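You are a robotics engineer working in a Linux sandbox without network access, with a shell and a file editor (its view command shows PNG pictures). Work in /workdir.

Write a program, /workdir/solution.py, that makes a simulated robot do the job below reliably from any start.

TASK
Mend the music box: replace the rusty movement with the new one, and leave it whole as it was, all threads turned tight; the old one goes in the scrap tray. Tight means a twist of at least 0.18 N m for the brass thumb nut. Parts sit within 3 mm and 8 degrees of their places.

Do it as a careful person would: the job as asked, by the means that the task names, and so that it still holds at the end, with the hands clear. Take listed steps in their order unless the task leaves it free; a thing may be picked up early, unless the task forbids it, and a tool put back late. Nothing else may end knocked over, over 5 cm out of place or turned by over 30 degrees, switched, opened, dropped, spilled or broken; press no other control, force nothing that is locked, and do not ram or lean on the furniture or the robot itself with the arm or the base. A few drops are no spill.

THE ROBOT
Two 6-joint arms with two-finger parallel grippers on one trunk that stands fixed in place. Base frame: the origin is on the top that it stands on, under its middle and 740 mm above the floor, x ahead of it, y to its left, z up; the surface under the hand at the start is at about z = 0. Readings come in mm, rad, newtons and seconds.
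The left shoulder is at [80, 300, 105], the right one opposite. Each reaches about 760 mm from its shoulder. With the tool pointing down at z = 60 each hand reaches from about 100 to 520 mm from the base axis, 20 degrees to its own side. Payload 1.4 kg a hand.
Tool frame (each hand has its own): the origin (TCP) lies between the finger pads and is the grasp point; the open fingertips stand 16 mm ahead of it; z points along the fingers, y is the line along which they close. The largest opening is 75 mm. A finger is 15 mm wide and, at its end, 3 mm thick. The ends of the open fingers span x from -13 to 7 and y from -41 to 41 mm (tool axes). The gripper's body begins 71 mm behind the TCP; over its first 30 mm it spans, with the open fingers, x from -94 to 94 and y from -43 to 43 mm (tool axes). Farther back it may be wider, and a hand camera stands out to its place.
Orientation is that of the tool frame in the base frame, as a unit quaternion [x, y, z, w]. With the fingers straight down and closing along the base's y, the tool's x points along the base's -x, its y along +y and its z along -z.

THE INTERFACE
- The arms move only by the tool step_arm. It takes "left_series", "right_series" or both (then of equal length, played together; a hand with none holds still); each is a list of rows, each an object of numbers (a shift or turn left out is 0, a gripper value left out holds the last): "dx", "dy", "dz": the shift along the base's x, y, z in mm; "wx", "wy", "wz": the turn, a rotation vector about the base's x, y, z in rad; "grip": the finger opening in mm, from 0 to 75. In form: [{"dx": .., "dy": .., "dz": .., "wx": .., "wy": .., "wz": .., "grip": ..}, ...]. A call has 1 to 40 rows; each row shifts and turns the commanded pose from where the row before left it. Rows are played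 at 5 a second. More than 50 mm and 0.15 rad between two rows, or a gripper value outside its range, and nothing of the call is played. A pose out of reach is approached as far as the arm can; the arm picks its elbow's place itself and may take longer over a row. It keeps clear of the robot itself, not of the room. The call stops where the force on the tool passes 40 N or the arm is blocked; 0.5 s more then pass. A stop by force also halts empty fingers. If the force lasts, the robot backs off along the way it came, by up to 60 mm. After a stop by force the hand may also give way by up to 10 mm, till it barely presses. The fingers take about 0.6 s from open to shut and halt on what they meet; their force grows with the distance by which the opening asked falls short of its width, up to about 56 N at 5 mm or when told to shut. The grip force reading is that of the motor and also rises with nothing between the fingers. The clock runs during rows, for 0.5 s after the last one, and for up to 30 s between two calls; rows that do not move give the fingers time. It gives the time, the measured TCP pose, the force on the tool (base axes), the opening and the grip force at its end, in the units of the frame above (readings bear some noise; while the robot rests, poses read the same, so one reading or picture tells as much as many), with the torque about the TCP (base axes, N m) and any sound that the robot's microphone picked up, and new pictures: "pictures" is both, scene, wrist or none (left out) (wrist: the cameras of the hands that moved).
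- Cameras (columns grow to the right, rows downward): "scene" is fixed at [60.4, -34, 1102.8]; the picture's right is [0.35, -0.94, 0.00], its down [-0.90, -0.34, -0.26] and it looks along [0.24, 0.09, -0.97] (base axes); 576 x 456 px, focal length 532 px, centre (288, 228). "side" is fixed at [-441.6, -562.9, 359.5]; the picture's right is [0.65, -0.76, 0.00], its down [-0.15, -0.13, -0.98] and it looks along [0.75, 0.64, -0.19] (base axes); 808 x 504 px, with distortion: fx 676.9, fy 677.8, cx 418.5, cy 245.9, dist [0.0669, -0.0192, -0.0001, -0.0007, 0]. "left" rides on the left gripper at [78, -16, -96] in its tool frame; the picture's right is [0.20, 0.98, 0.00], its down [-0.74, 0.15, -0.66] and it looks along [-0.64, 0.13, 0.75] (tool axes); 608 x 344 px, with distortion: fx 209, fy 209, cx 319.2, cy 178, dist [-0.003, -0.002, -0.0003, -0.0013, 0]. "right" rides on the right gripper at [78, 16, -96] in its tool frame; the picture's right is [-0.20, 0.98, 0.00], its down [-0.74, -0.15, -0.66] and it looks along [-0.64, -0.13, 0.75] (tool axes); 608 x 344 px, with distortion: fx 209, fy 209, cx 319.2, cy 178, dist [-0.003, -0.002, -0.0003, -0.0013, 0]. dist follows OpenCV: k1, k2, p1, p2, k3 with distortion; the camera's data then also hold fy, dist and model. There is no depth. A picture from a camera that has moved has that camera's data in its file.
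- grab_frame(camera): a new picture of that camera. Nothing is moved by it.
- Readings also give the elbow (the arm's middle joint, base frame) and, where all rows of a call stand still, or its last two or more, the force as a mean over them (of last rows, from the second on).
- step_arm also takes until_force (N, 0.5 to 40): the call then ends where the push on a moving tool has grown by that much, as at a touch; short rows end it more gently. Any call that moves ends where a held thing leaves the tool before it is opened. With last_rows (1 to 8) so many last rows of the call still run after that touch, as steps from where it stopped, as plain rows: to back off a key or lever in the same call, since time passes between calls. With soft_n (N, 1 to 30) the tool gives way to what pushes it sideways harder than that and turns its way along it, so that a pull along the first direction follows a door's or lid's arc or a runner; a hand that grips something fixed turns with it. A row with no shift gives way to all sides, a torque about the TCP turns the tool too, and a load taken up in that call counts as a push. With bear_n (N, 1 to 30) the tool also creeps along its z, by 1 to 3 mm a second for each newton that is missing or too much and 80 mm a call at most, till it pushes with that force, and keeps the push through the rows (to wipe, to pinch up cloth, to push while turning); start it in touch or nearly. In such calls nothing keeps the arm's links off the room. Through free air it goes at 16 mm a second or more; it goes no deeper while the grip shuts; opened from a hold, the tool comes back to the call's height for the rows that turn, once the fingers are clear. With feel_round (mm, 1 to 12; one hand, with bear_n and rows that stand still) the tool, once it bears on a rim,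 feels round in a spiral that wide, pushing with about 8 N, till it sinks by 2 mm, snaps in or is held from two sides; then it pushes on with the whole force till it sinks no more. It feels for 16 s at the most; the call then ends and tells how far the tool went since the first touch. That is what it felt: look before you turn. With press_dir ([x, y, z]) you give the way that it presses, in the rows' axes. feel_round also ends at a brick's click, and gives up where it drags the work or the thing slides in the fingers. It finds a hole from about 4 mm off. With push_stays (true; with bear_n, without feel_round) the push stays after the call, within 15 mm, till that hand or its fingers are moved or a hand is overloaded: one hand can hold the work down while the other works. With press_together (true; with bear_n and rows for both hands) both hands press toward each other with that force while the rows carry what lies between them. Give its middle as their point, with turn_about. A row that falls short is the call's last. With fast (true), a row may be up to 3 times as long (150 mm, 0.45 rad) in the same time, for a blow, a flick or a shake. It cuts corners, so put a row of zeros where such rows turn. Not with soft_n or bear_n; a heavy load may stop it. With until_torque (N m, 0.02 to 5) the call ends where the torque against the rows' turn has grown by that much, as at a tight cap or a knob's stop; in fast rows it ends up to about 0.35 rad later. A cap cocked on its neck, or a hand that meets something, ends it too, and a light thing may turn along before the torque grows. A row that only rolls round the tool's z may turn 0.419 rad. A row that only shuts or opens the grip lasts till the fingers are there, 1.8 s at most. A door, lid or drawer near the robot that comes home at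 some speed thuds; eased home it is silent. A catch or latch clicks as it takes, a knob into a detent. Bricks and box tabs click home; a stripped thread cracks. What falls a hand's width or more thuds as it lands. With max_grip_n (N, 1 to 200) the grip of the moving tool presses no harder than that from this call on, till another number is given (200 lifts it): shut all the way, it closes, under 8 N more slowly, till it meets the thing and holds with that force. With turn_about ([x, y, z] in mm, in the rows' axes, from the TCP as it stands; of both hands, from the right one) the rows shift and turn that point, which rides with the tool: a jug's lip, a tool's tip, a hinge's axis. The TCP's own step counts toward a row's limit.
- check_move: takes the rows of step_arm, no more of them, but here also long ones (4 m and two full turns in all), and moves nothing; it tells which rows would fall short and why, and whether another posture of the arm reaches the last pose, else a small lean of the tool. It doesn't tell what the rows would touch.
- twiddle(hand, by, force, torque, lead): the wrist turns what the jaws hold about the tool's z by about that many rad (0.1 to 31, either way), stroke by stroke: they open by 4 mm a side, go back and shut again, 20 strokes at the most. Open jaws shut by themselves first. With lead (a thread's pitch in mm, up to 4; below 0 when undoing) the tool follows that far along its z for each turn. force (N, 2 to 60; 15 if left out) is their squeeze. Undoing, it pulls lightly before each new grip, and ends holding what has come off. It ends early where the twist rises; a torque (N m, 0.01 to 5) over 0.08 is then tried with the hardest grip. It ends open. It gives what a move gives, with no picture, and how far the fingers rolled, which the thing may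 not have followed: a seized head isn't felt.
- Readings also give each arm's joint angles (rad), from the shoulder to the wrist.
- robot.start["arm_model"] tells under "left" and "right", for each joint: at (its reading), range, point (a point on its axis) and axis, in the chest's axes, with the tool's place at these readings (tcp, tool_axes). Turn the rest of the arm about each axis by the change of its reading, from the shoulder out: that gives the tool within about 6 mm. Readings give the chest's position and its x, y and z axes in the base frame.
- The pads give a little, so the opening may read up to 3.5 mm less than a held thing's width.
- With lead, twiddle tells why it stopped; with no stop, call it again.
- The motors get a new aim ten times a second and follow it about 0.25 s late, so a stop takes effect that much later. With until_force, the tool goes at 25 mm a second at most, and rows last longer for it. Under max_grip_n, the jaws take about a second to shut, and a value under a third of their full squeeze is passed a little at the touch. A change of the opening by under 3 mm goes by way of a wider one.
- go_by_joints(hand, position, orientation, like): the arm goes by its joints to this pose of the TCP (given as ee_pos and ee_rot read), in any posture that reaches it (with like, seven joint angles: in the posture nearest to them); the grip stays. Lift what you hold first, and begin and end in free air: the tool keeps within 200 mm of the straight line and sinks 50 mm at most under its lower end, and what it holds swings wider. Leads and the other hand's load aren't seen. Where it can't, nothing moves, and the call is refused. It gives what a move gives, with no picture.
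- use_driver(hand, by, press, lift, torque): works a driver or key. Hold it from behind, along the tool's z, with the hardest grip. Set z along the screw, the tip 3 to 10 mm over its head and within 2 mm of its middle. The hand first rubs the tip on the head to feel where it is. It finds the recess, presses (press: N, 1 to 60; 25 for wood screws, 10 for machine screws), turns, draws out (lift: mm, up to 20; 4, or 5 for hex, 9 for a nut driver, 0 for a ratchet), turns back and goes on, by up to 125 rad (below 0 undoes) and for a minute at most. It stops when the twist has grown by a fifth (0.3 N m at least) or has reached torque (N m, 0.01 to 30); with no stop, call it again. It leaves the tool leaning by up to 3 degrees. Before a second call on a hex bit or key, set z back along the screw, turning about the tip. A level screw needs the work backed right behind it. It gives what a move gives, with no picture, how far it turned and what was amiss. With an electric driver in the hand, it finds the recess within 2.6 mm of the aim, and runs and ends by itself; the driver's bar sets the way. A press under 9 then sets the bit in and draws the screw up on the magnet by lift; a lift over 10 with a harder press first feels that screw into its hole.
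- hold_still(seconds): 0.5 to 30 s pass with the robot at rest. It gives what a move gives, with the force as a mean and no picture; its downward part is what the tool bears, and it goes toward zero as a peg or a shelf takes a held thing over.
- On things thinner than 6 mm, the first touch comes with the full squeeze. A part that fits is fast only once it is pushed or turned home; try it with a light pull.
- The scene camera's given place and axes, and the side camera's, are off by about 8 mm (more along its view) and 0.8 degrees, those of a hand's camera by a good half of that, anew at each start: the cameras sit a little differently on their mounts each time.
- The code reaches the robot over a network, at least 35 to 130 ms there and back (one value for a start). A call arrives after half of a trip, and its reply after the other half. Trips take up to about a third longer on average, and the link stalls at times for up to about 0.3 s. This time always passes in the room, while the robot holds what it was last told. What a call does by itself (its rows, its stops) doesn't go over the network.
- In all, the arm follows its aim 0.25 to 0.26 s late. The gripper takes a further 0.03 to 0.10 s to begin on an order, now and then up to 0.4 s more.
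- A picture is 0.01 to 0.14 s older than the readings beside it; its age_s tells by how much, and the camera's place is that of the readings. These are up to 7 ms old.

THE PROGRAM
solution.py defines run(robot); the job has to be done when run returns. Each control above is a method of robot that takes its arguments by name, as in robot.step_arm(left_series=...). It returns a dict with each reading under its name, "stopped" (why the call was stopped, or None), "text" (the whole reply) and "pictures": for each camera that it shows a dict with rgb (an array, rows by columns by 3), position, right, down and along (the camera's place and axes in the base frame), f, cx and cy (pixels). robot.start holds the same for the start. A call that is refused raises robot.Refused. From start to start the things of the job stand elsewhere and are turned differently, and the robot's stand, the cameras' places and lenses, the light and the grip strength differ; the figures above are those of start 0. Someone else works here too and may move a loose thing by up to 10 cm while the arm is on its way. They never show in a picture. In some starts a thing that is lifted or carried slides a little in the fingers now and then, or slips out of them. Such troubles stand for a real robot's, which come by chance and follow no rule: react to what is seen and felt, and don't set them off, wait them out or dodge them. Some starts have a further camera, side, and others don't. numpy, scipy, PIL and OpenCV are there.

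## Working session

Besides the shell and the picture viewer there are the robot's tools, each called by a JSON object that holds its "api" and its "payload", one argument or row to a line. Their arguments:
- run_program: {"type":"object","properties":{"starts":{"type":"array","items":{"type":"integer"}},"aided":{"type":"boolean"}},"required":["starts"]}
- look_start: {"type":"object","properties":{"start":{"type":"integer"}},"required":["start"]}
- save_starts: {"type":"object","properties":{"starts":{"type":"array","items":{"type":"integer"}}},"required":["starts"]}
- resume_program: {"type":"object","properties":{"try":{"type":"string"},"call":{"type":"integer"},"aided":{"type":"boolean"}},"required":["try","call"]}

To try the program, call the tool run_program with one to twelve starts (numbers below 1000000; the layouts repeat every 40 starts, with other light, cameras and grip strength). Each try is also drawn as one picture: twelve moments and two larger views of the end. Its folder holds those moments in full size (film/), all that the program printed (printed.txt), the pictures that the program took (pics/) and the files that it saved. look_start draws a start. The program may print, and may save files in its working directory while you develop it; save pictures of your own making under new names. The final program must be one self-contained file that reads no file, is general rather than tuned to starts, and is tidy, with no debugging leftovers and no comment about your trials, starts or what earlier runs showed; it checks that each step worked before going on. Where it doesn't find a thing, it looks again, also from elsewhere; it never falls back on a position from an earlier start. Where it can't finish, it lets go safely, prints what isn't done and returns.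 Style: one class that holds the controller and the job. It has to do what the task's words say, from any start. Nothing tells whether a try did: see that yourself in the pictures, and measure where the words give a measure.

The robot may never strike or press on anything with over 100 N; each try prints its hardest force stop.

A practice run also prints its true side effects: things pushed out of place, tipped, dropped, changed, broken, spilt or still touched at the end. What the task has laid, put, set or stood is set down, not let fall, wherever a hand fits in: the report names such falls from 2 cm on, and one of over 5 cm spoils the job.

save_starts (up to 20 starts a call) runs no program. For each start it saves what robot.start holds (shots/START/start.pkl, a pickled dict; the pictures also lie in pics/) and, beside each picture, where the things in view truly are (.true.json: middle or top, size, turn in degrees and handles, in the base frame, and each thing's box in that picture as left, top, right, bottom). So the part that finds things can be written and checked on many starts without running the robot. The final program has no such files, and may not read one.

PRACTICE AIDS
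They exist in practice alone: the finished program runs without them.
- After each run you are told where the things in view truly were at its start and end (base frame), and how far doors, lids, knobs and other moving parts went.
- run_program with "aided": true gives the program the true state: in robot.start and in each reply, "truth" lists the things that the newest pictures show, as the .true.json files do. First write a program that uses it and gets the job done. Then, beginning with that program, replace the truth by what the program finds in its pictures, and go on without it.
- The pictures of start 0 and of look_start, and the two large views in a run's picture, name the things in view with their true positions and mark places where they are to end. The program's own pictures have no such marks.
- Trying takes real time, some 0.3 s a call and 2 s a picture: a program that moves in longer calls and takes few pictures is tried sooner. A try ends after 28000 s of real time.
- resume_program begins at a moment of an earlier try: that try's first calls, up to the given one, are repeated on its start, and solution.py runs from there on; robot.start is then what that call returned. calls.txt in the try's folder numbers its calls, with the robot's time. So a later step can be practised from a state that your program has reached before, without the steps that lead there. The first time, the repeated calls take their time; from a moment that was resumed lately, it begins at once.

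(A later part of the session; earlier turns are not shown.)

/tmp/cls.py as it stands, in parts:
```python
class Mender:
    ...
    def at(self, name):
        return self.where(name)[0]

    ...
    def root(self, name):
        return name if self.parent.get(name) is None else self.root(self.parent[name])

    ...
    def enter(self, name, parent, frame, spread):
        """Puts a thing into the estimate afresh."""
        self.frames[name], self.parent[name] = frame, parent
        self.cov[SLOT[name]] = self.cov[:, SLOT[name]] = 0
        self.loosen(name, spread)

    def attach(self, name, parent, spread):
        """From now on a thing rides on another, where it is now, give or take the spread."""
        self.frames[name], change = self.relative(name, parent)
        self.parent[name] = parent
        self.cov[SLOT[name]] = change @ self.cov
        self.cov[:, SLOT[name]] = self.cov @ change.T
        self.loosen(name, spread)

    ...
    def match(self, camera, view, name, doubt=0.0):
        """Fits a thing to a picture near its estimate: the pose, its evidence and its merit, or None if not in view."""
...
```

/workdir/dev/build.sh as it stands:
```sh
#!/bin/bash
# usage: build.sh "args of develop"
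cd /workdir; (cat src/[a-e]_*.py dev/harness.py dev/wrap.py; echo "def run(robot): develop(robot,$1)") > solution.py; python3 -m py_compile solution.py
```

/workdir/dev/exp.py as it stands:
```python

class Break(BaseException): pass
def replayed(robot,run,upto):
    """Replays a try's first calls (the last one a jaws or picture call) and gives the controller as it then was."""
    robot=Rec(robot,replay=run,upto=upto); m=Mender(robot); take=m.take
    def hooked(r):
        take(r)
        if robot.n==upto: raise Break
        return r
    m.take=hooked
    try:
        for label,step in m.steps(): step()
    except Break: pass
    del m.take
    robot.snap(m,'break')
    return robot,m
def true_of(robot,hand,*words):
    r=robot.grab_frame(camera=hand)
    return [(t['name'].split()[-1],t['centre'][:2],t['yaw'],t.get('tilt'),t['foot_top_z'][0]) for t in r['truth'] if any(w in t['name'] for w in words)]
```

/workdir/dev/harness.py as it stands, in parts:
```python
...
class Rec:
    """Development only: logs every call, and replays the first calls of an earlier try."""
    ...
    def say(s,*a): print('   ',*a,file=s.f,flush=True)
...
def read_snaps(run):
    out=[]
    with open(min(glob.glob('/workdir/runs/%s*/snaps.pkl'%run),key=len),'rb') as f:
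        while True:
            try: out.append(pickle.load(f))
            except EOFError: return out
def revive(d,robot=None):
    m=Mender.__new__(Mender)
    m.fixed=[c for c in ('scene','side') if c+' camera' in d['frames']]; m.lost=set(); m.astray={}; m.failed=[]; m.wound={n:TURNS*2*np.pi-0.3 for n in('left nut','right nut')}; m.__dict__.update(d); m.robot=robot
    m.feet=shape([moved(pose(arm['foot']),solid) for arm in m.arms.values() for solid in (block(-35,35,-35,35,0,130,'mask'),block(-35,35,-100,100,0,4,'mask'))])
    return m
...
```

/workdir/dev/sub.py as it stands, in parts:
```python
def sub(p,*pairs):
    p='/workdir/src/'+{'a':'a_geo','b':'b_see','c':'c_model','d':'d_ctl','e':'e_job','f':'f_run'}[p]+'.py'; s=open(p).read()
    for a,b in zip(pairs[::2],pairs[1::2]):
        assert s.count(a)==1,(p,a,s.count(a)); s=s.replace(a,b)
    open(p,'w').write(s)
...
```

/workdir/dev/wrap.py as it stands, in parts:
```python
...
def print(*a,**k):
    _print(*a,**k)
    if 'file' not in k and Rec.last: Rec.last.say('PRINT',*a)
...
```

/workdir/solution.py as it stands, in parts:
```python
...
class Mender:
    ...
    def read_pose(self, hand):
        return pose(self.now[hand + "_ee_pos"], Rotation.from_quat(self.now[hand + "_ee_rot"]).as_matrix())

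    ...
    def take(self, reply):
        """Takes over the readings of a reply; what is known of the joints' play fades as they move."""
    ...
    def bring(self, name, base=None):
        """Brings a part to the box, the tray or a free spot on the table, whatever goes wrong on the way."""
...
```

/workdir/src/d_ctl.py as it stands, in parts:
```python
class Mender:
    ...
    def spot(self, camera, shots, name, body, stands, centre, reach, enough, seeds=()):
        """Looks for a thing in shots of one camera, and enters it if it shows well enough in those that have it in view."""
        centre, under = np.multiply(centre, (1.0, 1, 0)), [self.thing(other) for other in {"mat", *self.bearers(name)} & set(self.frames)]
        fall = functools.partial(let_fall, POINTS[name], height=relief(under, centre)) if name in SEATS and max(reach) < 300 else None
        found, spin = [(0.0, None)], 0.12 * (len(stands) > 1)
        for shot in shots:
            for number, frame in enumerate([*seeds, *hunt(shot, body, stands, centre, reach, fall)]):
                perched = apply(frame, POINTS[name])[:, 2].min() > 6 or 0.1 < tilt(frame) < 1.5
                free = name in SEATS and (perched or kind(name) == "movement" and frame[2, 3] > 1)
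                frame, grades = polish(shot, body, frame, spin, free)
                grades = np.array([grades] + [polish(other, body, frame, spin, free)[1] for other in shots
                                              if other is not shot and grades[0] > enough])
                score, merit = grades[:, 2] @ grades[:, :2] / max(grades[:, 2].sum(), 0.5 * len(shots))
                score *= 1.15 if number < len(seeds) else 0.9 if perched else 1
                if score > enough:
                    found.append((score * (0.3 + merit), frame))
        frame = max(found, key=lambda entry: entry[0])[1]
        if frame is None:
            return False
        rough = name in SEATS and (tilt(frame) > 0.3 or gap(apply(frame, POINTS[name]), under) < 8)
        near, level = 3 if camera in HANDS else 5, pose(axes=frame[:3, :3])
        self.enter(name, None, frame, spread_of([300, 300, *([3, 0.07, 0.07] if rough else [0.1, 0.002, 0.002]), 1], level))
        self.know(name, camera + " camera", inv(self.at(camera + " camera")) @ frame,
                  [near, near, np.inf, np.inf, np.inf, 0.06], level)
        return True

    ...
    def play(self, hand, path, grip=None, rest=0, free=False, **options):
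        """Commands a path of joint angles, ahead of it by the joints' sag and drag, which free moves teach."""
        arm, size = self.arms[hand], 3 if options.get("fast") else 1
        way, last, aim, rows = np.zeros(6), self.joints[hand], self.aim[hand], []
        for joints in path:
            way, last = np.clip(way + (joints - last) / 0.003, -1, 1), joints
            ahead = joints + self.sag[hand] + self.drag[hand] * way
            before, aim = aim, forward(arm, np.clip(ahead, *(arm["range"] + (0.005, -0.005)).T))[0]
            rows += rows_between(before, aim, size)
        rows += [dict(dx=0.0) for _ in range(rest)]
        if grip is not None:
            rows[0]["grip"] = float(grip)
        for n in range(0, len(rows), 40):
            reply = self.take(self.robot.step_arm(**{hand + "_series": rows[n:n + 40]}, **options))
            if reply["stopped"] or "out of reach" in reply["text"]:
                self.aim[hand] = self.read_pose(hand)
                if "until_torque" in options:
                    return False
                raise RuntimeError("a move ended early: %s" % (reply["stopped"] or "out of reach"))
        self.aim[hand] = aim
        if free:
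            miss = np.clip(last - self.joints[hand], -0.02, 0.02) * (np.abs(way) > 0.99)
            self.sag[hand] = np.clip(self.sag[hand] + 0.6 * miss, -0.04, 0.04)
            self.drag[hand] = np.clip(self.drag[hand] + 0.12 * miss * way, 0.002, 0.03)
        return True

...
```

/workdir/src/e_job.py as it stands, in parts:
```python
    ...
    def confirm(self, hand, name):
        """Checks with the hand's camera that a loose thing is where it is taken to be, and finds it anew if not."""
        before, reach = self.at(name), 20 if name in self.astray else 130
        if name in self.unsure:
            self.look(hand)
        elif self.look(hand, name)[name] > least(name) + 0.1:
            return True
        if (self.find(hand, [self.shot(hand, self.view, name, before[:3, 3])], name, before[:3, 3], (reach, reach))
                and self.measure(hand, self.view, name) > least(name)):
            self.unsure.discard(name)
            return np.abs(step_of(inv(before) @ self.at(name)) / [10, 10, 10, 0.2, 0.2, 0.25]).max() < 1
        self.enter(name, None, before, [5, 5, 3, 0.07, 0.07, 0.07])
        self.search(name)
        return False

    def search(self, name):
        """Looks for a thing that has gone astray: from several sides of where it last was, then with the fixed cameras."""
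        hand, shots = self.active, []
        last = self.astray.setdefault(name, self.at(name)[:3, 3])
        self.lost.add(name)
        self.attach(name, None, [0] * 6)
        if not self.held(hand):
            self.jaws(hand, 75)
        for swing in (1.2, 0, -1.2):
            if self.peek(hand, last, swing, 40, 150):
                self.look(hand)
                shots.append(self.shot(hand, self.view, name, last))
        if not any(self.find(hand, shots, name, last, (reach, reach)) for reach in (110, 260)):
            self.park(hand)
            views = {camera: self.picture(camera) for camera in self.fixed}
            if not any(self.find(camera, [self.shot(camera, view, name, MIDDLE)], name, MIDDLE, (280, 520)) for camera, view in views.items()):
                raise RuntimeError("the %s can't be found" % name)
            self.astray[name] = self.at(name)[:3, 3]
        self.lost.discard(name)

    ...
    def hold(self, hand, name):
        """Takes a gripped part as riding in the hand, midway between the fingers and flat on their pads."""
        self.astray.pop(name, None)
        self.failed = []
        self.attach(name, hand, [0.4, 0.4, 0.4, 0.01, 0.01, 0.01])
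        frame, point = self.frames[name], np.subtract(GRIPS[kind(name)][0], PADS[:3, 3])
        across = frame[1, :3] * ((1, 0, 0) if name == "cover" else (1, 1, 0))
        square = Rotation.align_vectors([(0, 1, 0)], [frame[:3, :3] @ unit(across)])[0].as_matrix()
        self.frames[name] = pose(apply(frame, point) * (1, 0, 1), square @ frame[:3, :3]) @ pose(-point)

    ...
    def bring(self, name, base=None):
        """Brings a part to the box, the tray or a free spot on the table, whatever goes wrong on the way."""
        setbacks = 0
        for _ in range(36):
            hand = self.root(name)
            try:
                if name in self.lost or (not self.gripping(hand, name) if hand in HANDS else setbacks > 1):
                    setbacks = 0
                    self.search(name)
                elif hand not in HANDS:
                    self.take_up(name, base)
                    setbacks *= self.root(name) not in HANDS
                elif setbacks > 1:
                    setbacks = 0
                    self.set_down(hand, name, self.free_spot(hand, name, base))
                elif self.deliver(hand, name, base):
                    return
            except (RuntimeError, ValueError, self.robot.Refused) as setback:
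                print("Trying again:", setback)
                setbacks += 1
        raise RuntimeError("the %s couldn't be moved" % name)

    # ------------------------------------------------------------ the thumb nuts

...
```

View /tmp/m2005.png

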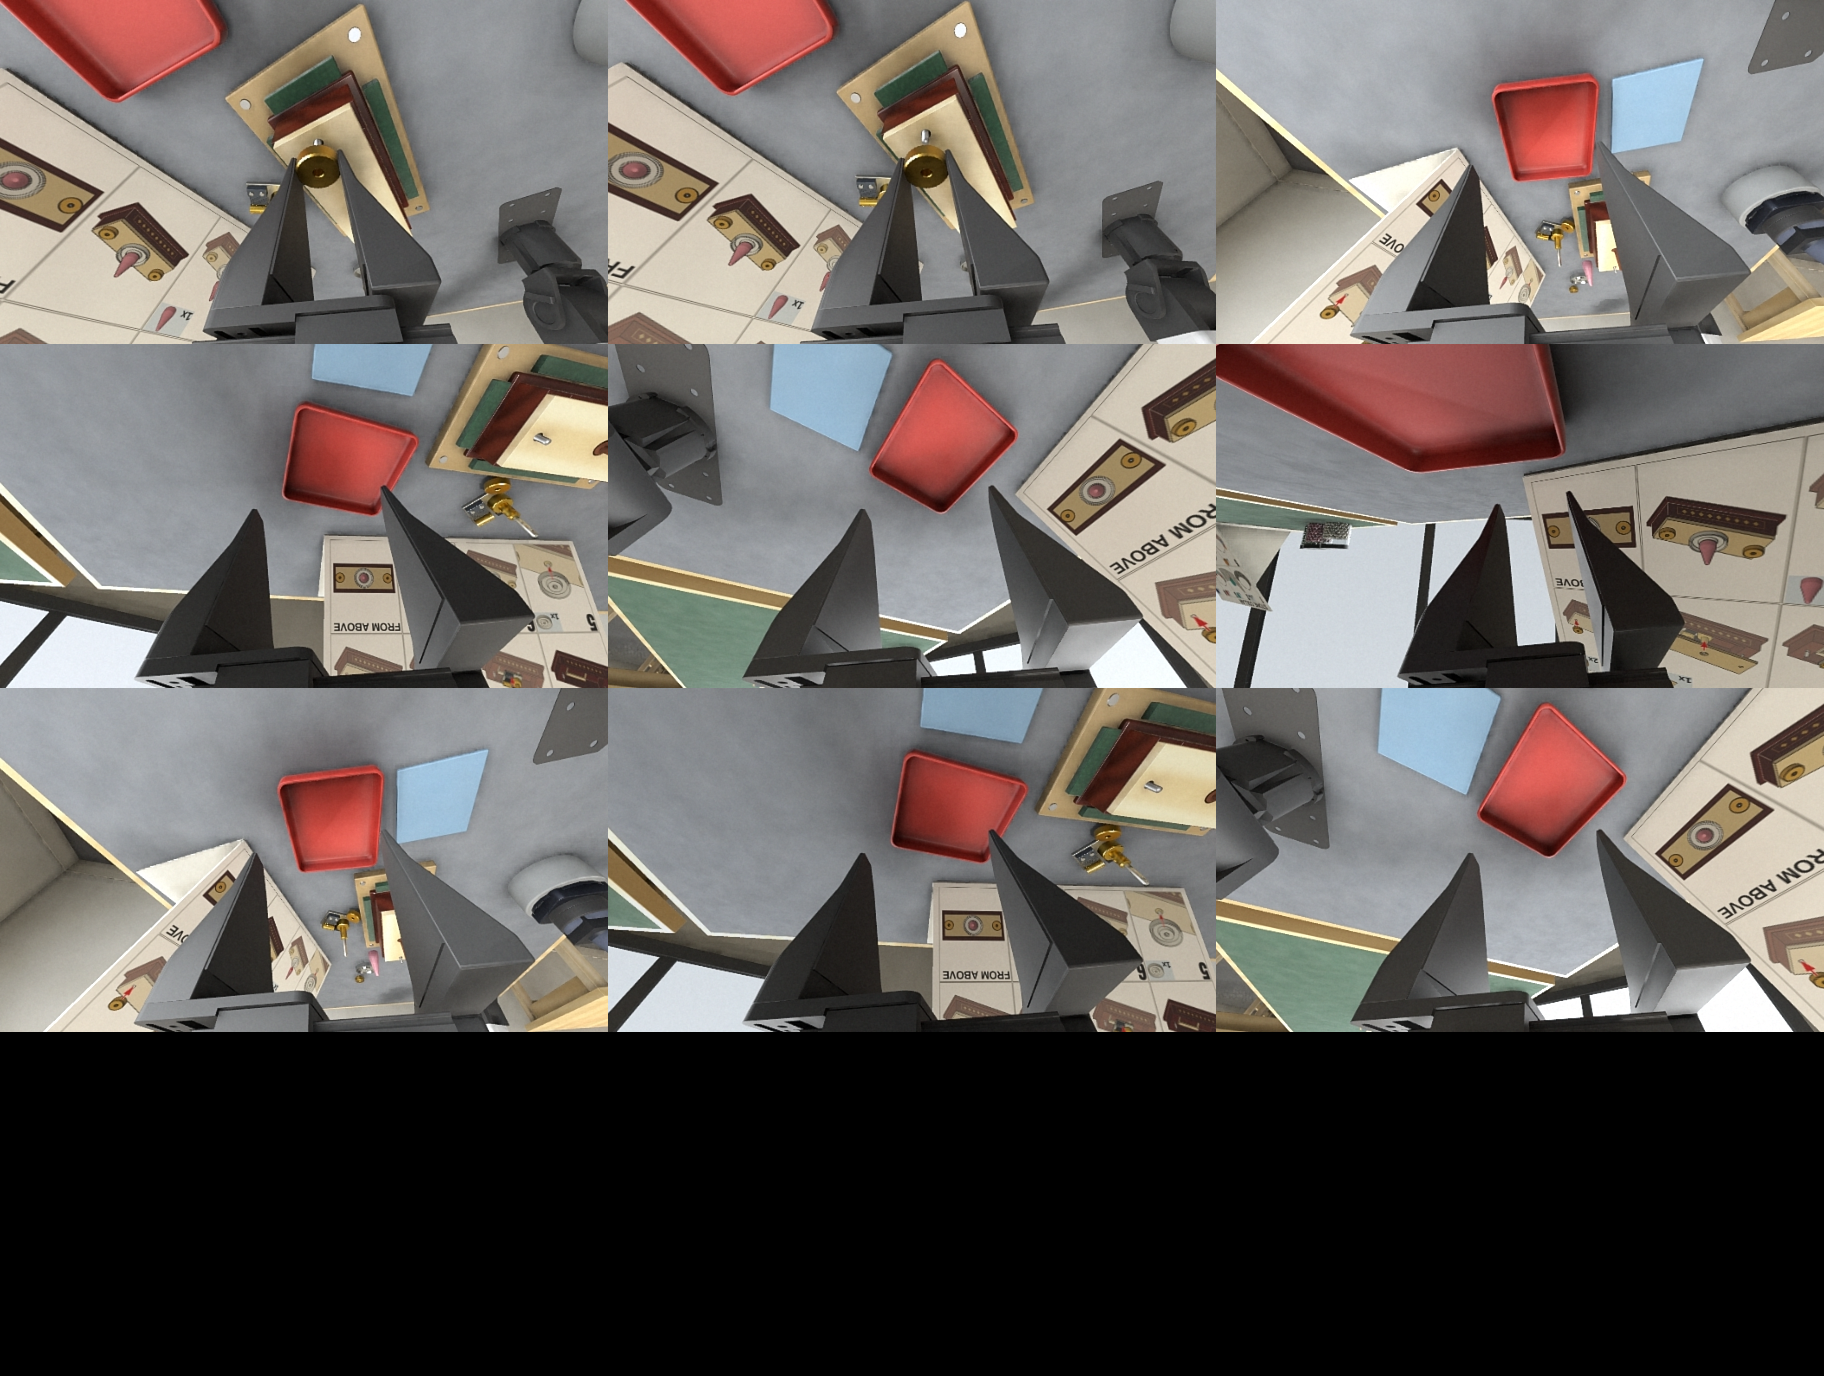

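```bash
cd /workdir; sed -n 120,254p src/b_see.py; cat dev/harness.py dev/wrap.py
```

```text
        along = np.einsum("...i,...i", steps, way)
        signed = (along - 0.4 * np.sqrt(np.maximum(total - along ** 2, 0))) / (0.1 + 0.3 * length)
        best = np.maximum(best, np.tanh(signed) * (length > 0.05))
    return best


def mean_shown(view, values, uv):
    """Means over the points that lie in the picture, where masked ones count as nothing."""
    shown = inside(view, uv, 2)
    return (values * shown * sample(view["mask"], uv)).sum(1) / np.maximum(shown.sum(1), 0.6 * shown.shape[1])


def scores(view, marks, frames, blur):
    """The mean likeness of an outline, and of the faces within if it is filled, at each of many poses."""
    if blur not in view["blurred"]:
        view["blurred"][blur] = cv2.GaussianBlur(view["tint"], (0, 0), blur)
    image, uv = view["blurred"][blur], pixels(view, apply(frames, marks["points"]))
    reach = marks["normal"] * (blur + 0.5)
    edges = likeness(sample(image, uv + reach) - sample(image, uv - reach), marks["change"])
    if "area" not in marks:
        return (edges * inside(view, uv, 2)).mean(1)
    within = pixels(view, apply(frames, marks["area"]))
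    steps, bare = sample(image, within) - view["ground"], ~marks["colour"][0].any(-1)
    faces = likeness(steps, marks["colour"]) * np.exp(-(steps[..., 1:] ** 2).sum(-1) * bare / 0.09)
    return np.sqrt(mean_shown(view, edges, uv) * mean_shown(view, faces, within) / (utmost(marks["change"]) * utmost(marks["colour"])))


def align(view, marks, frame, cov, tries=1500):
    """The pose within this covariance at which an outline suits the picture best, and its score."""
    chance, root, best = np.random.default_rng(0), np.linalg.cholesky(cov + 1e-10 * np.eye(6)), frame[None]
    spread = pixels(view, apply(frame @ nudge(root.T), marks["points"])) - pixels(view, apply(frame, marks["points"]))
    for scale in (1.4, 0.45, 0.15):
        blur = int(np.clip(np.sqrt((spread ** 2).sum((0, 2)).mean()) * scale / 4, 1, 3))
        frames = np.resize(best, (tries, 4, 4)) @ nudge(chance.standard_normal((tries, 6)) @ root.T * scale)
        score = scores(view, marks, frames, blur)
        best = frames[np.argsort(-score)[:20]]
    return best[0], score.max()


def ready(view, camera, centre, things, barred, bearers):
    """A view for a search near a centre among things, which are (shape, pose in the camera). The barred ones are left
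    out of it, and the bearers, on which the thing may lie, count as far as their colour is unexpected."""
    around = pixels(view, apply(inv(camera), centre + grid(*2 * [np.arange(-300, 301, 20)], [0])))[None]
    view = dict(view, camera=camera, others=things, pixel=max(np.linalg.norm(camera[:3, 3] - centre), 150) / view["focal"][0],
                ground=np.median(sample(view["tint"], around)[sample(uncovered(view, things), around) > 0.5], axis=0))
    return dict(view, mask=uncovered(view, barred) * (0.2 + 0.8 * unexpected(view, bearers) if bearers else 1))


def grain(view, body):
    """The blur, the step on the table and the spacing of outline points for a search for this shape."""
    size = np.linalg.norm((body["high"] - body["low"])[:2]) / view["pixel"]
    blur = int(np.clip(size / 20, 1, 4))
    return blur, (0.5 + blur) * view["pixel"], max(size / 14, 2)


def hunt(view, body, stands, centre, reach, fall=None):
    """The likeliest poses of a thing near a centre, roughly. It is on the table in one of these stands, or as fall lets it down."""
    back, found, (blur, step, spacing) = inv(view["camera"]), [], grain(view, body)
    counts = np.ceil(np.array(reach) / (30 * view["pixel"]))
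    shifts = nudge(grid(*[np.arange(-half, half, step) for half in reach / counts], *4 * [[0]]))
    for x, y in grid(*[np.arange(1 - n, n, 2) / n for n in counts]) * reach:
        place = pose(centre + np.array([x, y, 0]))
        if inside(view, pixels(view, (back @ place)[:3, 3]), -30):
            for stand in stands:
                for frames in fall(place @ shifts @ stand) if fall else [place @ shifts @ stand]:
                    typical = frames[np.linalg.norm(frames - frames.mean(0), axis=(1, 2)).argmin()]
                    marks = filled(view, body, back @ typical, spacing, view["others"][2:] if fall else ())
                    if min(len(marks["points"]), len(marks["area"])) > 7:
                        score = scores(view, marks, back @ frames, blur)
                        found.append((score.max(), frames[score.argmax()]))
    return [frame for _, frame in sorted(found, key=lambda entry: -entry[0])[:24]]


def polish(view, body, frame, spin, free):
    """A rough pose at its best, with its score, its edges' merit and the share of it that is in view.
    It may spin by so much, and rise and tip if it is free."""
    seen, (_, step, spacing) = inv(view["camera"]) @ frame, grain(view, body)
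    marks, tip = filled(view, body, seen, spacing / 2, view["others"]), 4 / np.linalg.norm((body["high"] - body["low"])[:2])
    if min(len(marks["points"]), len(marks["area"])) < 8:
        return frame, np.zeros(3)
    share = inside(view, pixels(view, apply(seen, marks["points"]))).sum() / len(filled(view, body, seen, spacing / 2)["points"])
    cov = spread_of([step, step, 2 * free, tip * free, tip * free, spin], pose(axes=frame[:3, :3]))
    seen, score = align(view, marks, seen, cov, 200 + 400 * free)
    fit = refine(view, body, view["others"], seen, cov / 4, seen) if score > 0.2 else None
    return view["camera"] @ seen, np.array([score, fit[3] if fit else 0.0, min(share, 1)])


def find_edges(view, marks, frame, reach):
    """For each point of an outline: where its edge lies in the picture, and how sure that is."""
    uv = pixels(view, apply(frame, marks["points"]))
    normal = marks["normal"]
    offsets = np.arange(-reach - 1.5, reach + 1.6, 0.5)
    line = uv[None] + offsets[:, None, None] * normal
    aside = normal[:, ::-1] * (1, -1)
    rgb = (sample(view["rgb"], line - aside) + sample(view["rgb"], line) + sample(view["rgb"], line + aside)) / 3
    tints = tint(rgb)
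    like = likeness(tints[6:] - tints[:-6], marks["change"])
    slope = np.linalg.norm(rgb[2:] - rgb[:-2], axis=-1)
    before, middle, after = slope[1:-3], slope[2:-2], slope[3:-1]
    peak = (middle >= before) & (middle > after)
    merit = peak * like * np.sqrt(middle) * np.exp(-0.7 * (offsets[3:-3, None] / reach) ** 2)
    best = merit.argmax(0), np.arange(len(uv))
    fine = 0.25 * (before[best] - after[best]) / np.minimum(before[best] - 2 * middle[best] + after[best], -1e-6)
    weight = peak[best] * like[best] * np.tanh(middle[best] / 12)
    return uv + (offsets[3:-3][best[0]] + np.clip(fine, -0.5, 0.5))[:, None] * normal, weight


def evidence(view, marks, frame, edges, reach):
    """What found edges tell of a small step of the shape: its information, its pull, and the fit's merit,
    which is low unless edges bear it out both along the shape and across it."""
    seen = apply(frame, marks["points"])
    miss = ((edges[0] - pixels(view, seen)) * marks["normal"]).sum(1)
    pull = marks["normal"] * view["focal"] / seen[:, 2:]
    pull = np.c_[pull, -(pull * seen[:, :2]).sum(1) / seen[:, 2]] @ frame[:3, :3]
    rows = np.c_[pull, np.cross(marks["points"], pull)]
    weight = edges[1] / (1 + (miss / (0.25 * reach + 0.3)) ** 2) ** 2
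    information = rows.T @ (rows * weight[:, None])
    doubt = np.linalg.inv(np.eye(6) + information @ np.diag([0.15] * 3 + [0.002] * 3) ** 2)
    shares = unit(pull[:, :2]) ** 2
    merit = min(weight.mean(), 2 * ((weight @ shares + 2 * weight.mean()) / (shares.sum(0) + 2)).min())
    return doubt @ information, doubt @ rows.T @ (weight * miss), float(merit / utmost(marks["change"]))


def refine(view, body, others, guess, cov, frame, reaches=(3, 2)):
    """Fits a shape's edges from a rough pose, given a guess and its covariance: the pose and its evidence, or None."""
    for reach in reaches:
        marks = outline(view, body, frame, others)
        if len(marks["points"]) < 8:
            return None
        edges = find_edges(view, marks, frame, reach)
        for _ in range(3):
            information, pull, merit = evidence(view, marks, frame, edges, reach)
            measured, off = frame, step_of(inv(guess) @ frame)
            frame = guess @ nudge(cov @ np.linalg.solve(np.eye(6) + information @ cov, pull + information @ off))
    return measured, information, pull, merit


import pickle, time, glob, os, traceback
np.set_printoptions(precision=2, suppress=True, linewidth=220)
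class Rec:
    """Development only: logs every call, and replays the first calls of an earlier try."""
    last=None
    def __init__(s, robot, replay=None, upto=10**9, folder='.', n0=0):
        Rec.last=s; s._r=robot; s.truth=[]; s.n=n0; s.calls=[]; s.m=None; s.snaps=open(folder+'/snaps.pkl','wb'); s.old=[]; s.upto=upto; s.folder=folder
        s.Refused=getattr(robot,'Refused',KeyError); s.f=open(folder+'/trace.txt','w'); s.t0=time.time(); s.out=open(folder+'/calls.pkl','wb')
        if replay: s.old=read_calls(replay); s.start=s.old[0][2]
        else: s.start=robot.start
        s._keep('start',{},s.start)
    def _keep(s,name,kw,res):
        r=res
        if isinstance(res,dict) and res.get('pictures'):
            r=dict(res,pictures={c:dict(p,rgb=cv2.imencode('.png',np.asarray(p['rgb']),[cv2.IMWRITE_PNG_COMPRESSION,1])[1]) for c,p in res['pictures'].items()})
        if s._r is not None: pickle.dump((name,dict(kw,_n=s.n),r),s.out); s.out.flush()
    def snap(s,m,tag=''):
        d={k:v for k,v in m.__dict__.items() if k not in('robot','view','feet') and not callable(v)}; d['now']={k:v for k,v in d['now'].items() if k not in('pictures',)}
        pickle.dump((s.n,tag,d),s.snaps); s.snaps.flush()
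    def say(s,*a): print('   ',*a,file=s.f,flush=True)
    def __getattr__(s,name):
        def call(**kw):
            s.n+=1
            if s.n<len(s.old) and s.n<=s.upto:
                nm,k0,res=s.old[s.n]
                if nm!=name: s.say('REPLAY MISMATCH',s.n,nm,name); raise SystemExit('replay mismatch at %d %s %s'%(s.n,nm,name))
            elif s._r is None: raise SystemExit('end of replay')
            else:
                try: res=getattr(s._r,name)(**kw)
                except s.Refused as e: res={'refused':str(e),'text':'REFUSED '+str(e)}
            s._keep(name,kw,res); s.truth=res.get('truth') or s.truth
            h='left' if 'left_series' in kw or kw.get('hand')=='left' or kw.get('camera')=='left' else 'right'
            k={a:(len(b) if a.endswith('series') else b) for a,b in kw.items()}
            extra=[l for l in res['text'].split('\n') if not l.startswith(('left_','right_','t:','chest')) and 'joints allow' not in l]
            if name!='grab_frame' and h+'_ee_pos' in res: print(s.n,name,k,'t',res['t'],res[h+'_ee_pos'],'F',res[h+'_ft_force'],'T',res[h+'_wrist_torque'],'g',res[h+'_grip_width'],res[h+'_grip_force'],res.get('stopped') or '',*extra,file=s.f,flush=True)
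            else: print(s.n,name,k,*([] if name=='grab_frame' else extra),file=s.f,flush=True)
            if 'refused' in res: raise s.Refused(res['refused'])
            return res
        return call
def read_calls(run):
    out=[]
    with open(min(glob.glob('/workdir/runs/%s*/calls.pkl'%run),key=len),'rb') as f:
        while True:
            try: name,kw,r=pickle.load(f)
            except EOFError: break
            if isinstance(r,dict):
                for p in (r.get('pictures') or {}).values(): p['rgb']=cv2.imdecode(p['rgb'],1)
            out.append((name,kw,r))
    return out
def read_snaps(run):
    out=[]
    with open(min(glob.glob('/workdir/runs/%s*/snaps.pkl'%run),key=len),'rb') as f:
        while True:
            try: out.append(pickle.load(f))
            except EOFError: return out
def revive(d,robot=None):
    m=Mender.__new__(Mender)
    m.fixed=[c for c in ('scene','side') if c+' camera' in d['frames']]; m.lost=set(); m.astray={}; m.failed=[]; m.wound={n:TURNS*2*np.pi-0.3 for n in('left nut','right nut')}; m.__dict__.update(d); m.robot=robot
    m.feet=shape([moved(pose(arm['foot']),solid) for arm in m.arms.values() for solid in (block(-35,35,-35,35,0,130,'mask'),block(-35,35,-100,100,0,4,'mask'))])
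    return m
def calls_by_n(run):
    return {kw.get('_n',i):(name,kw,r) for i,(name,kw,r) in enumerate(read_calls(run))}

def _wrap(name,after):
    f=getattr(Mender,name)
    def g(self,*a,**k):
        r=f(self,*a,**k); after(self,r,*a,**k); return r
    setattr(Mender,name,g)
TN={'board':'music box case','case':'music box case','cover':'pale wooden cover','dish':'silver ring dish','cone':'pink ring cone','tray':'scrap tray','mat':'blue parts mat'}
def _short(n): return n.replace(' movement','').replace('left ','L').replace('right ','R')
def _look(m,r,hand,*names):
    R=m.robot; b=inv(m.at('board')); hn=m.held(hand)
    R.say('look',' '.join('%s %.2f'%(_short(n),q) for n,q in r.items() if q),'| tool',apply(b,m.at(hand)[:3,3]).round(1),*( ['held',apply(b,m.at(hn)[:3,3]).round(1),'in hand',m.frames[hn][:3,3].round(1),'tilt %.1f'%np.degrees(tilt(m.at(hn)))] if hn else []))
    T=R.truth; c=[t for t in T if t['name']==TN['case']]
    want=[n for n in ([hn] if hn else [])+list(names)]
    for n in want:
        R.say('truth',_short(n),[(t['centre'],t['yaw'],t.get('tilt'),t['foot_top_z'][0]) for t in T if t['name']==TN.get(n,'brass thumb nut' if 'nut' in n else n)],'est',m.at(n)[:3,3].round(1),'%.0f'%np.degrees(heading(m.at(n))),'board',m.at('board')[:2,3].round(1))
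    R.snap(m,'look')
_wrap('look',_look)
_wrap('settle',lambda m,r,h,goal,*a,**k: m.robot.say('settled',np.array(m.miss(h,m.line(h,goal,goal,1,0.3)[0]))*[1,1,57]))
_wrap('spot',lambda m,r,cam,view,name,*a: m.robot.say('spot',cam,name,r,_best(),*([m.at(name)[:3,3].round(),'%.0f tilt %.0f'%(np.degrees(heading(m.at(name))),np.degrees(tilt(m.at(name))))] if r else []),'truth',[(t['centre'],t['yaw'],t.get('tilt')) for t in m.robot.truth if t['name']==TN.get(name,'brass thumb nut' if 'nut' in name else name)]))
_wrap('choose',lambda m,r,name,gb: r[0] and m.robot.say('choose',name,r[0],'yaw %.2f'%wrap(heading(m.at(name)@r[1])+np.pi),'lean %.2f'%(np.pi-tilt(r[1]))))
_wrap('draw_out',lambda m,r,n: m.robot.say('PRINT drawn out',n,n in m.lost))
_wrap('free_spot',lambda m,r,*a: m.robot.say('free spot',r[:3,3],'%.2f'%heading(r)))
_wrap('swing',lambda m,r,*a: m.robot.say('swing',r))
_wrap('calibrate',lambda m,r,h: m.robot.say('calibrated',np.degrees(m.state[SLOT[h]]),m.at('board')[:2,3]))
_wrap('search',lambda m,r,n: m.robot.say('FOUND',n,'on',m.parent[n]))
_polish=polish
def polish(view,*a):
    r=_polish(view,*a); polish.log.append((r[1][0]*(0.3+r[1][1])*min(2*r[1][2],1),r[0],r[1])); return r
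polish.log=[]
def _best():
    L=polish.log; polish.log=[]
    return 'top '+' '.join('%.2f,%.2f/%.0f'%(*g[:2],np.degrees(tilt(f))) for s,f,g in sorted(L,key=lambda e:-e[0])[:2])+' cpu %.0f'%time.process_time()
_insp=Mender.inspect
def _inspect(m,hand,name,seat):
    k=m.know; m.know=lambda *a: (m.robot.say('inspected',name,step_of(inv(seat)@m.frames[name])*[1,1,1,57,57,57]),k(*a))
    try: _insp(m,hand,name,seat)
    except RuntimeError: m.robot.say('OFF',name,step_of(inv(seat)@m.frames[name])*[1,1,1,57,57,57]); raise
    finally: del m.know
Mender.inspect=_inspect
_print=print
def print(*a,**k):
    _print(*a,**k)
    if 'file' not in k and Rec.last: Rec.last.say('PRINT',*a)
def develop(robot,resume=None,stop=None):
    first=0; t0=time.time()
    if resume:
        n,tag,d=[s for s in read_snaps(resume[0]) if s[0]==resume[1] and s[1].startswith('step')][-1]; robot=Rec(robot,n0=n); m=revive(d,robot); first=int(tag.split()[1])
    else: robot=Rec(robot); m=Mender(robot)
    for i,(label,step) in enumerate(m.steps()):
        if i<first: continue
        if i==stop: break
        robot.say('STEP',i,label,'call',robot.n,'t',m.now['t'],'real %.0f cpu %.0f'%(time.time()-t0,time.process_time())); robot.snap(m,'step %d'%i)
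        try: step()
        except Exception: robot.say('FAILED',traceback.format_exc()); print('FAILED',label); return
    robot.say('DONE',m.now['t'],'real %.0f cpu %.0f'%(time.time()-t0,time.process_time())); robot.snap(m,'step %d'%i)
```

```bash
cd /workdir; export OMP_NUM_THREADS=1 OPENBLAS_NUM_THREADS=1; python3 - <<'E'
import glob,re,numpy as np
for d in sorted(glob.glob('runs/0[1-4]*/trace.txt')):
    L=open(d,errors='replace').read().split('\n')
    for i,l in enumerate(L):
        if 'left the tool' in l and l[:1].isdigit():
            p=np.array(eval(re.findall(r"t [\d.]+ (\[[^\]]*\])",l)[0]))
            j=i-1
            while not re.match(r'\d+ step_arm',L[j]): j-=1
            q=np.array(eval(re.findall(r"t [\d.]+ (\[[^\]]*\])",L[j])[0]))
            t=None
            for k in range(i,min(i+40,len(L))):
                if ' spot ' in L[k]:
                    try: t=eval(L[k].split('truth ')[-1]); nm=L[k].split()[2:4]
                    except Exception: t=None
                    break
            if t:
                c=min([np.array(x[0]) for x in t if x[0][2]<65] or [np.array(t[0][0])],key=lambda c:np.linalg.norm(c[:2]-p[:2]))
                u=(p-q)[:2]; n=np.linalg.norm(u); u=u/max(n,1e-6)
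                print(d[5:19],nm,re.findall(r'row \d+',l),'moved %.0f'%n,'z %.0f'%p[2],'along %.0f side %.0f'%((c-p)[:2]@u,np.cross(u,(c-p)[:2])))
E
sed -n 165,176p runs/041_start2005/calls.txt; cat runs/041_start2005/pics/207_right.json | head -c 400;  cat runs/041_start2005/pics/216_right.json | head -c 400; cat runs/041_start2005/pics/219_right.json | head -c 400
```

```text
020_start3/tra ['right', 'nut'] ['row 12', 'row 12'] moved 16 z 85 along 266 side 126
020_start3/tra ['right', 'nut'] ['row 9', 'row 9'] moved 18 z 90 along -168 side 273
020_start9/tra ['new', 'movement'] ['row 8', 'row 8'] moved 6 z 134 along -6 side -23
024_start45/tr ['dish', 'True'] ['row 5', 'row 5'] moved 0 z 38 along 2 side 1
024_start46/tr ['dish', 'True'] ['row 5', 'row 5'] moved 1 z 38 along 4 side 0
036_start18/tr ['left', 'nut'] ['row 4', 'row 4'] moved 0 z 108 along -5 side 1
036_start20/tr ['new', 'movement'] ['row 9', 'row 9'] moved 8 z 108 along 14 side -26
036_start21/tr ['right', 'nut'] ['row 8', 'row 8'] moved 170 z 109 along -90 side -9
036_start21/tr ['dish', 'True'] ['row 10', 'row 10'] moved 51 z 122 along -51 side 3
036_start31/tr ['dish', 'True'] ['row 5', 'row 5'] moved 4 z 38 along 1 side -3
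165 393.8 s step_arm
166 397.1 s step_arm
167 398.5 s step_arm
168 401.5 s step_arm
169 402.7 s step_arm
170 405.4 s step_arm
171 406.8 s step_arm
172 408.0 s step_arm
173 410.0 s step_arm
174 411.2 s step_arm
175 411.2 s grab_frame
176 413.3 s step_arm
{"position": [205.0, -107.9, 207.2], "right": [-0.8751, 0.4836, -0.0168], "down": [0.3597, 0.6735, 0.6457], "along": [0.3237, 0.559, -0.7634], "f": 209.0, "cx": 319.2, "cy": 178.0, "fy": 209.0, "dist": [-0.003, -0.002, -0.0003, -0.0013, 0], "model": "radial", "age_s": 0.043}{"position": [253.4, -106.6, 242.8], "right": [0.8711, 0.4902, -0.0299], "down": [0.3797, -0.6335, 0.6742], "along": [0.3117, -0.5986, -0.738], "f": 209.0, "cx": 319.2, "cy": 178.0, "fy": 209.0, "dist": [-0.003, -0.002, -0.0003, -0.0013, 0], "model": "radial", "age_s": 0.044}{"position": [237.4, -92.8, 97.0], "right": [0.3751, 0.9254, -0.0537], "down": [0.1787, -0.0153, 0.9838], "along": [0.9096, -0.3787, -0.1711], "f": 209.0, "cx": 319.2, "cy": 178.0, "fy": 209.0, "dist": [-0.003, -0.002, -0.0003, -0.0013, 0], "model": "radial", "age_s": 0.044}<stdin>:19: DeprecationWarning: Arrays of 2-dimensional vectors are deprecated. Use arrays of 3-dimensional vectors instead. (deprecated in NumPy 2.0)
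```

```bash
cd /workdir; cat dev/sub.py; python3 - <<'E'
exec(open('dev/sub.py').read())
sub('d','''        self.failed = []
        self.spindle''','''        self.failed, self.vacant, self.searches, self.origin = [], [], 0, np.zeros(3)
        self.spindle''')
sub('d','''        """Looks for a thing in shots of one camera, and enters it if it shows well enough in those that have it in view."""''',
'''        """Looks for a thing in shots of one camera, and enters it if it shows well enough in those that have it in view.
        Places that a closer look has shown vacant count less."""''')
sub('d','''                score *= 1.15 if number < len(seeds) else 0.9 if perched else 1
''','''                score *= 1.15 if number < len(seeds) else 0.9 if perched else 1
                score *= 0.8 ** sum(other == name and np.linalg.norm(place - frame[:3, 3]) < 30 for other, place in self.vacant)
''')
sub('d','''        way, last, aim, rows = np.zeros(6), self.joints[hand], self.aim[hand], []
''','''        way, last, aim, rows = np.zeros(6), self.joints[hand], self.aim[hand], []
        self.origin = self.at(hand)[:3, 3]
''')
sub('e','''        self.enter(name, None, before, [5, 5, 3, 0.07, 0.07, 0.07])
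''','''        self.enter(name, None, before, [5, 5, 3, 0.07, 0.07, 0.07])
        self.vacant += [(name, before[:3, 3])] * (name in self.astray)
''')
sub('e','''        """Looks for a thing that has gone astray: from several sides of where it last was, then with the fixed cameras."""
        hand, shots = self.active, []
        last = self.astray.setdefault(name, self.at(name)[:3, 3])
        self.lost.add(name)
''','''        """Looks for a thing that has gone astray: from several sides of where it last was, then with the fixed cameras.
        What fell from the hand lies some way back along its path. After a false find, it looks more widely."""
        hand, shots, reaches = self.active, [], (110, 260)[len(self.vacant) % 2:]
        back = (self.origin - self.at(hand)[:3, 3]) * (1, 1, 0) * (self.root(name) == hand)
        last = self.astray.setdefault(name, self.at(name)[:3, 3] + back * 70 / max(np.linalg.norm(back), 70))
        self.searches += 1
        self.lost.add(name)
''')
sub('e','''(reach, reach)) for reach in (110, 260)):''','''(reach, reach)) for reach in reaches):''')
sub('e','''        self.failed = []
        self.attach(name, hand,''','''        self.failed, self.vacant, self.searches = [], [], 0
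        self.attach(name, hand,''')
sub('e','''                print("Trying again:", setback)
                setbacks += 1
        raise RuntimeError("the %s couldn't be moved" % name)''','''                print("Trying again:", setback)
                setbacks += 1
            if self.searches > 12:
                break
        raise RuntimeError("the %s couldn't be moved" % name)''')
E
sed -i 's/m.failed=\[\];/m.failed=[]; m.vacant=[]; m.searches=0; m.origin=np.zeros(3);/' dev/harness.py; diff -r src dev/old/src_041; dev/build.sh "stop=6"
```

```text
def sub(p,*pairs):
    p='/workdir/src/'+{'a':'a_geo','b':'b_see','c':'c_model','d':'d_ctl','e':'e_job','f':'f_run'}[p]+'.py'; s=open(p).read()
    for a,b in zip(pairs[::2],pairs[1::2]):
        assert s.count(a)==1,(p,a,s.count(a)); s=s.replace(a,b)
    open(p,'w').write(s)
def cut(p,start,end,new):
    p='/workdir/src/'+{'a':'a_geo','b':'b_see','c':'c_model','d':'d_ctl','e':'e_job','f':'f_run'}[p]+'.py'; s=open(p).read()
    assert s.count(start)==1,(start,s.count(start)); i=s.index(start); j=s.index(end,i+1) if end else len(s); open(p,'w').write(s[:i]+new+s[j:])
diff -r src/d_ctl.py dev/old/src_041/d_ctl.py
21c21
<         self.failed, self.vacant, self.searches, self.origin = [], [], 0, np.zeros(3)
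---
>         self.failed = []
199,200c199
<         """Looks for a thing in shots of one camera, and enters it if it shows well enough in those that have it in view.
<         Places that a closer look has shown vacant count less."""
---
>         """Looks for a thing in shots of one camera, and enters it if it shows well enough in those that have it in view."""
213d211
<                 score *= 0.8 ** sum(other == name and np.linalg.norm(place - frame[:3, 3]) < 30 for other, place in self.vacant)
277d274
<         self.origin = self.at(hand)[:3, 3]
diff -r src/e_job.py dev/old/src_041/e_job.py
178d177
<         self.vacant += [(name, before[:3, 3])] * (name in self.astray)
183,188c182,184
<         """Looks for a thing that has gone astray: from several sides of where it last was, then with the fixed cameras.
<         What fell from the hand lies some way back along its path. After a false find, it looks more widely."""
<         hand, shots, reaches = self.active, [], (110, 260)[len(self.vacant) % 2:]
<         back = (self.origin - self.at(hand)[:3, 3]) * (1, 1, 0) * (self.root(name) == hand)
<         last = self.astray.setdefault(name, self.at(name)[:3, 3] + back * 70 / max(np.linalg.norm(back), 70))
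<         self.searches += 1
---
>         """Looks for a thing that has gone astray: from several sides of where it last was, then with the fixed cameras."""
>         hand, shots = self.active, []
>         last = self.astray.setdefault(name, self.at(name)[:3, 3])
197c193
<         if not any(self.find(hand, shots, name, last, (reach, reach)) for reach in reaches):
---
>         if not any(self.find(hand, shots, name, last, (reach, reach)) for reach in (110, 260)):
245c241
<         self.failed, self.vacant, self.searches = [], [], 0
---
>         self.failed = []
420,421d415
<             if self.searches > 12:
<                 break
```

{"api": "run_program", "payload": {
  "starts": [2005],
  "aided": true
}}

```text
start 2005: the program ran to its end; ended at 463 s after 204 calls; force stops 0; side effects: none; picture: runs/042_start2005/film.png
truly, at the start (base frame, mm): new movement middle [347.0, 32.0, 37.0], turned -32.0 degrees; pale wooden cover middle [240.0, 30.0, 58.0], turned -90.0 degrees; silver ring dish middle [240.0, 30.0, 70.0], turned -90.0 degrees; pink ring cone middle [240.0, 30.0, 103.0], turned -90.0 degrees; brass thumb nut middle [240.0, 97.0, 69.0], turned -90.0 degrees; brass thumb nut middle [240.0, -37.0, 69.0], turned -90.0 degrees; music scrap top [313.0, -183.0, 4.0], turned -96.0 degrees; scrap tray middle [313.0, -183.0, 11.0], turned -96.0 degrees; blue parts mat middle [190.0, -180.0, 3.0], turned -90.0 degrees; leaflet middle [512.0, 32.0, 133.0], turned -85.0 degrees; music box case middle [240.0, 30.0, 44.0], turned -90.0 degrees
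truly, at the end (base frame, mm): new movement middle [347.0, 32.0, 37.0], turned -32.0 degrees; pale wooden cover middle [413.0, 342.0, 4.0], turned 90.0 degrees; silver ring dish middle [310.0, 273.0, 6.0], turned 158.0 degrees; pink ring cone middle [285.0, 199.0, 28.0], turned 135.0 degrees; brass thumb nut middle [336.0, 348.0, 7.0], turned -33.0 degrees; brass thumb nut middle [303.0, -329.0, 7.0], turned -31.0 degrees; rusty movement middle [241.0, 17.0, 59.0], turned -90.0 degrees; music scrap top [313.0, -183.0, 4.0], turned -96.0 degrees; leaflet middle [512.0, 32.0, 133.0], turned -85.0 degrees; blue parts mat middle [190.0, -180.0, 3.0], turned -90.0 degrees; music box case middle [241.0, 29.0, 44.0], turned -90.0 degrees; scrap tray middle [313.0, -183.0, 11.0], turned -96.0 degrees
```

```bash
cd /workdir; grep -an "STEP\|free spot" runs/042_start2005/trace.txt | cut -c1-120; grep -a -B14 -A4 "free spot" runs/042_start2005/trace.txt | sed -n 60,85p | cut -c1-220; cat dev/buildx.sh; sed -n 172,182p runs/041_start2005/calls.txt
```

```text
1:    STEP 0 find the things call 0 t 0.0 real 0 cpu 0
11:    STEP 1 take off the cone call 3 t 15.1 real 47 cpu 35
41:    free spot [285. 200.   0.] 2.35
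53:    STEP 2 take off the dish call 29 t 88.8 real 120 cpu 41
70:    free spot [310.  275.   -1.2] 2.74
82:    STEP 3 take off the left nut call 46 t 131.2 real 168 cpu 46
147:    free spot [335.   350.     0.03] 2.09
158:    STEP 4 take off the right nut call 109 t 267.2 real 329 cpu 50
238:    free spot [ 310.   -325.      0.03] 2.12
249:    STEP 5 take off the cover call 183 t 416.2 real 514 cpu 57
269:    free spot [410. 350.   0.] -3.13
--
166 step_arm {'right_series': 13, 'fast': True} t 389.8 [245.1, -41.7, 84.2] F [4.5, 4.0, 2.5] T [-0.02, 0.02, 0.07] g 35.7 0.0 
167 step_arm {'right_series': 2, 'max_grip_n': 30} t 391.3 [244.8, -41.5, 84.1] F [0.7, 1.3, 0.2] T [-0.04, 0.01, -0.04] g 24.8 27.5 
168 step_arm {'right_series': 12, 'fast': True, 'until_torque': 0.25} t 394.3 [246.3, -41.6, 87.7] F [2.7, 4.5, 0.5] T [-0.05, 0.01, -0.07] g 24.8 27.8 
169 step_arm {'right_series': 2, 'max_grip_n': 200} t 395.5 [246.4, -42.3, 87.4] F [-0.9, -0.6, -1.8] T [-0.02, 0.02, -0.06] g 36.4 0.1 
170 step_arm {'right_series': 10, 'fast': True} t 398.1 [246.0, -41.4, 85.5] F [2.8, 4.9, 1.3] T [0.03, -0.01, -0.01] g 36.4 0.1 
171 step_arm {'right_series': 2, 'max_grip_n': 30} t 399.5 [245.3, -41.6, 86.0] F [2.7, 4.8, 2.6] T [-0.04, 0.0, -0.05] g 24.5 28.0 
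172 step_arm {'right_series': 3, 'fast': True} t 400.7 [245.4, -41.9, 84.6] F [3.0, 4.0, 1.8] T [-0.19, 0.03, 0.08] g 24.5 28.1 
173 step_arm {'right_series': 7, 'fast': True, 'until_torque': 0.25} t 402.7 [246.0, -41.7, 93.7] F [3.4, 4.2, 1.2] T [0.01, 0.0, -0.06] g 24.5 27.8 
174 step_arm {'right_series': 3} t 403.9 [247.4, -41.3, 99.7] F [-1.8, -2.2, -1.3] T [0.02, 0.0, -0.06] g 24.5 28.2 
175 grab_frame {'camera': 'right'}
176 step_arm {'right_series': 4} t 406.1 [248.1, -40.5, 110.3] F [-1.1, -1.0, -2.0] T [-0.01, -0.03, 0.01] g 24.5 28.1 
177 grab_frame {'camera': 'right'}
    look board 0.45 case 0.60 cover 0.55 Rnut 0.45 | tool [  2.7 -66.  109. ] held [  2.5 -66.2  90.3] in hand [ 0.4  0.  18.7] tilt 0.4
    truth Rnut [([336.0, 348.0, 7.0], -33.0, 0, 0.0), ([243.0, -36.0, 96.0], -30.0, 0, 89.0)] est [245.7 -32.3  90.4] 121 board [242.3  33.7]
    free spot [ 310.   -325.      0.03] 2.12
178 step_arm {'right_series': 18} t 411.2 [301.6, -330.8, 33.9] F [0.0, 0.7, 0.5] T [-0.03, 0.05, -0.01] g 24.5 28.4 
179 grab_frame {'camera': 'right'}
    look board 0.34 case 0.39 cover 0.22 Rnut 0.53 | tool [  61.6 -359.2   34.3] held [  61.7 -359.4   15.4] in hand [ 0.3 -0.  18.9] tilt 0.1
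    truth Rnut [([336.0, 348.0, 7.0], -33.0, 0, 0.0), ([302.0, -329.0, 22.0], -31.0, 1, 15.0)] est [ 308.9 -324.6   15.7] 121 board [242.7  34. ]
--
187 step_arm {'left_series': 5} t 431.6 [240.9, 29.9, 76.3] F [-0.5, 1.5, 1.0] T [0.04, 0.0, 0.0] g 74.8 0.0 
188 grab_frame {'camera': 'left'}
    look board 0.51 case 0.30 rusty 0.70 cover 0.35 | tool [ 2.5  0.7 74.7]
189 step_arm {'left_series': 7} t 434.2 [240.9, 29.5, 75.8] F [-0.6, 0.6, 1.1] T [0.02, -0.01, 0.05] g 74.8 0.1 
190 step_arm {'left_series': 7} t 436.2 [240.2, 28.9, 75.8] F [-0.6, -0.3, 1.1] T [0.04, -0.02, 0.05] g 74.8 0.0 
#!/bin/bash
# usage: buildx.sh experiment-file [source folder]
cd /workdir; cat ${2:-src}/[a-e]_*.py dev/harness.py dev/wrap.py dev/exp.py $1 > solution.py; python3 -m py_compile solution.py
172 408.0 s step_arm
173 410.0 s step_arm
174 411.2 s step_arm
175 411.2 s grab_frame
176 413.3 s step_arm
177 413.3 s grab_frame
178 416.1 s step_arm
179 417.5 s step_arm
180 419.9 s step_arm
181 420.0 s grab_frame
182 423.8 s step_arm
```

```bash
cd /workdir; cat > dev/ex13.py <<'E'
def run(robot):
    n,tag,d=[s for s in read_snaps('042_start2005') if s[0]==177][-1]
    R=Rec(robot,n0=178); m=revive(d,R)
    m.origin=m.at('right')[:3,3]; m.take(robot.start); m.aim['right']=m.read_pose('right')
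    R.say('resumed',m.at('right')[:3,3],m.origin,robot.start.get('stopped'))
    try: m.bring('right nut'); R.say('DONE',m.now['t'])
    except Exception: R.say('FAILED',traceback.format_exc())
E
cat src/[a-e]_*.py dev/harness.py dev/wrap.py dev/ex13.py > solution.py; python3 -m py_compile solution.py
```

```text
(no output)
```

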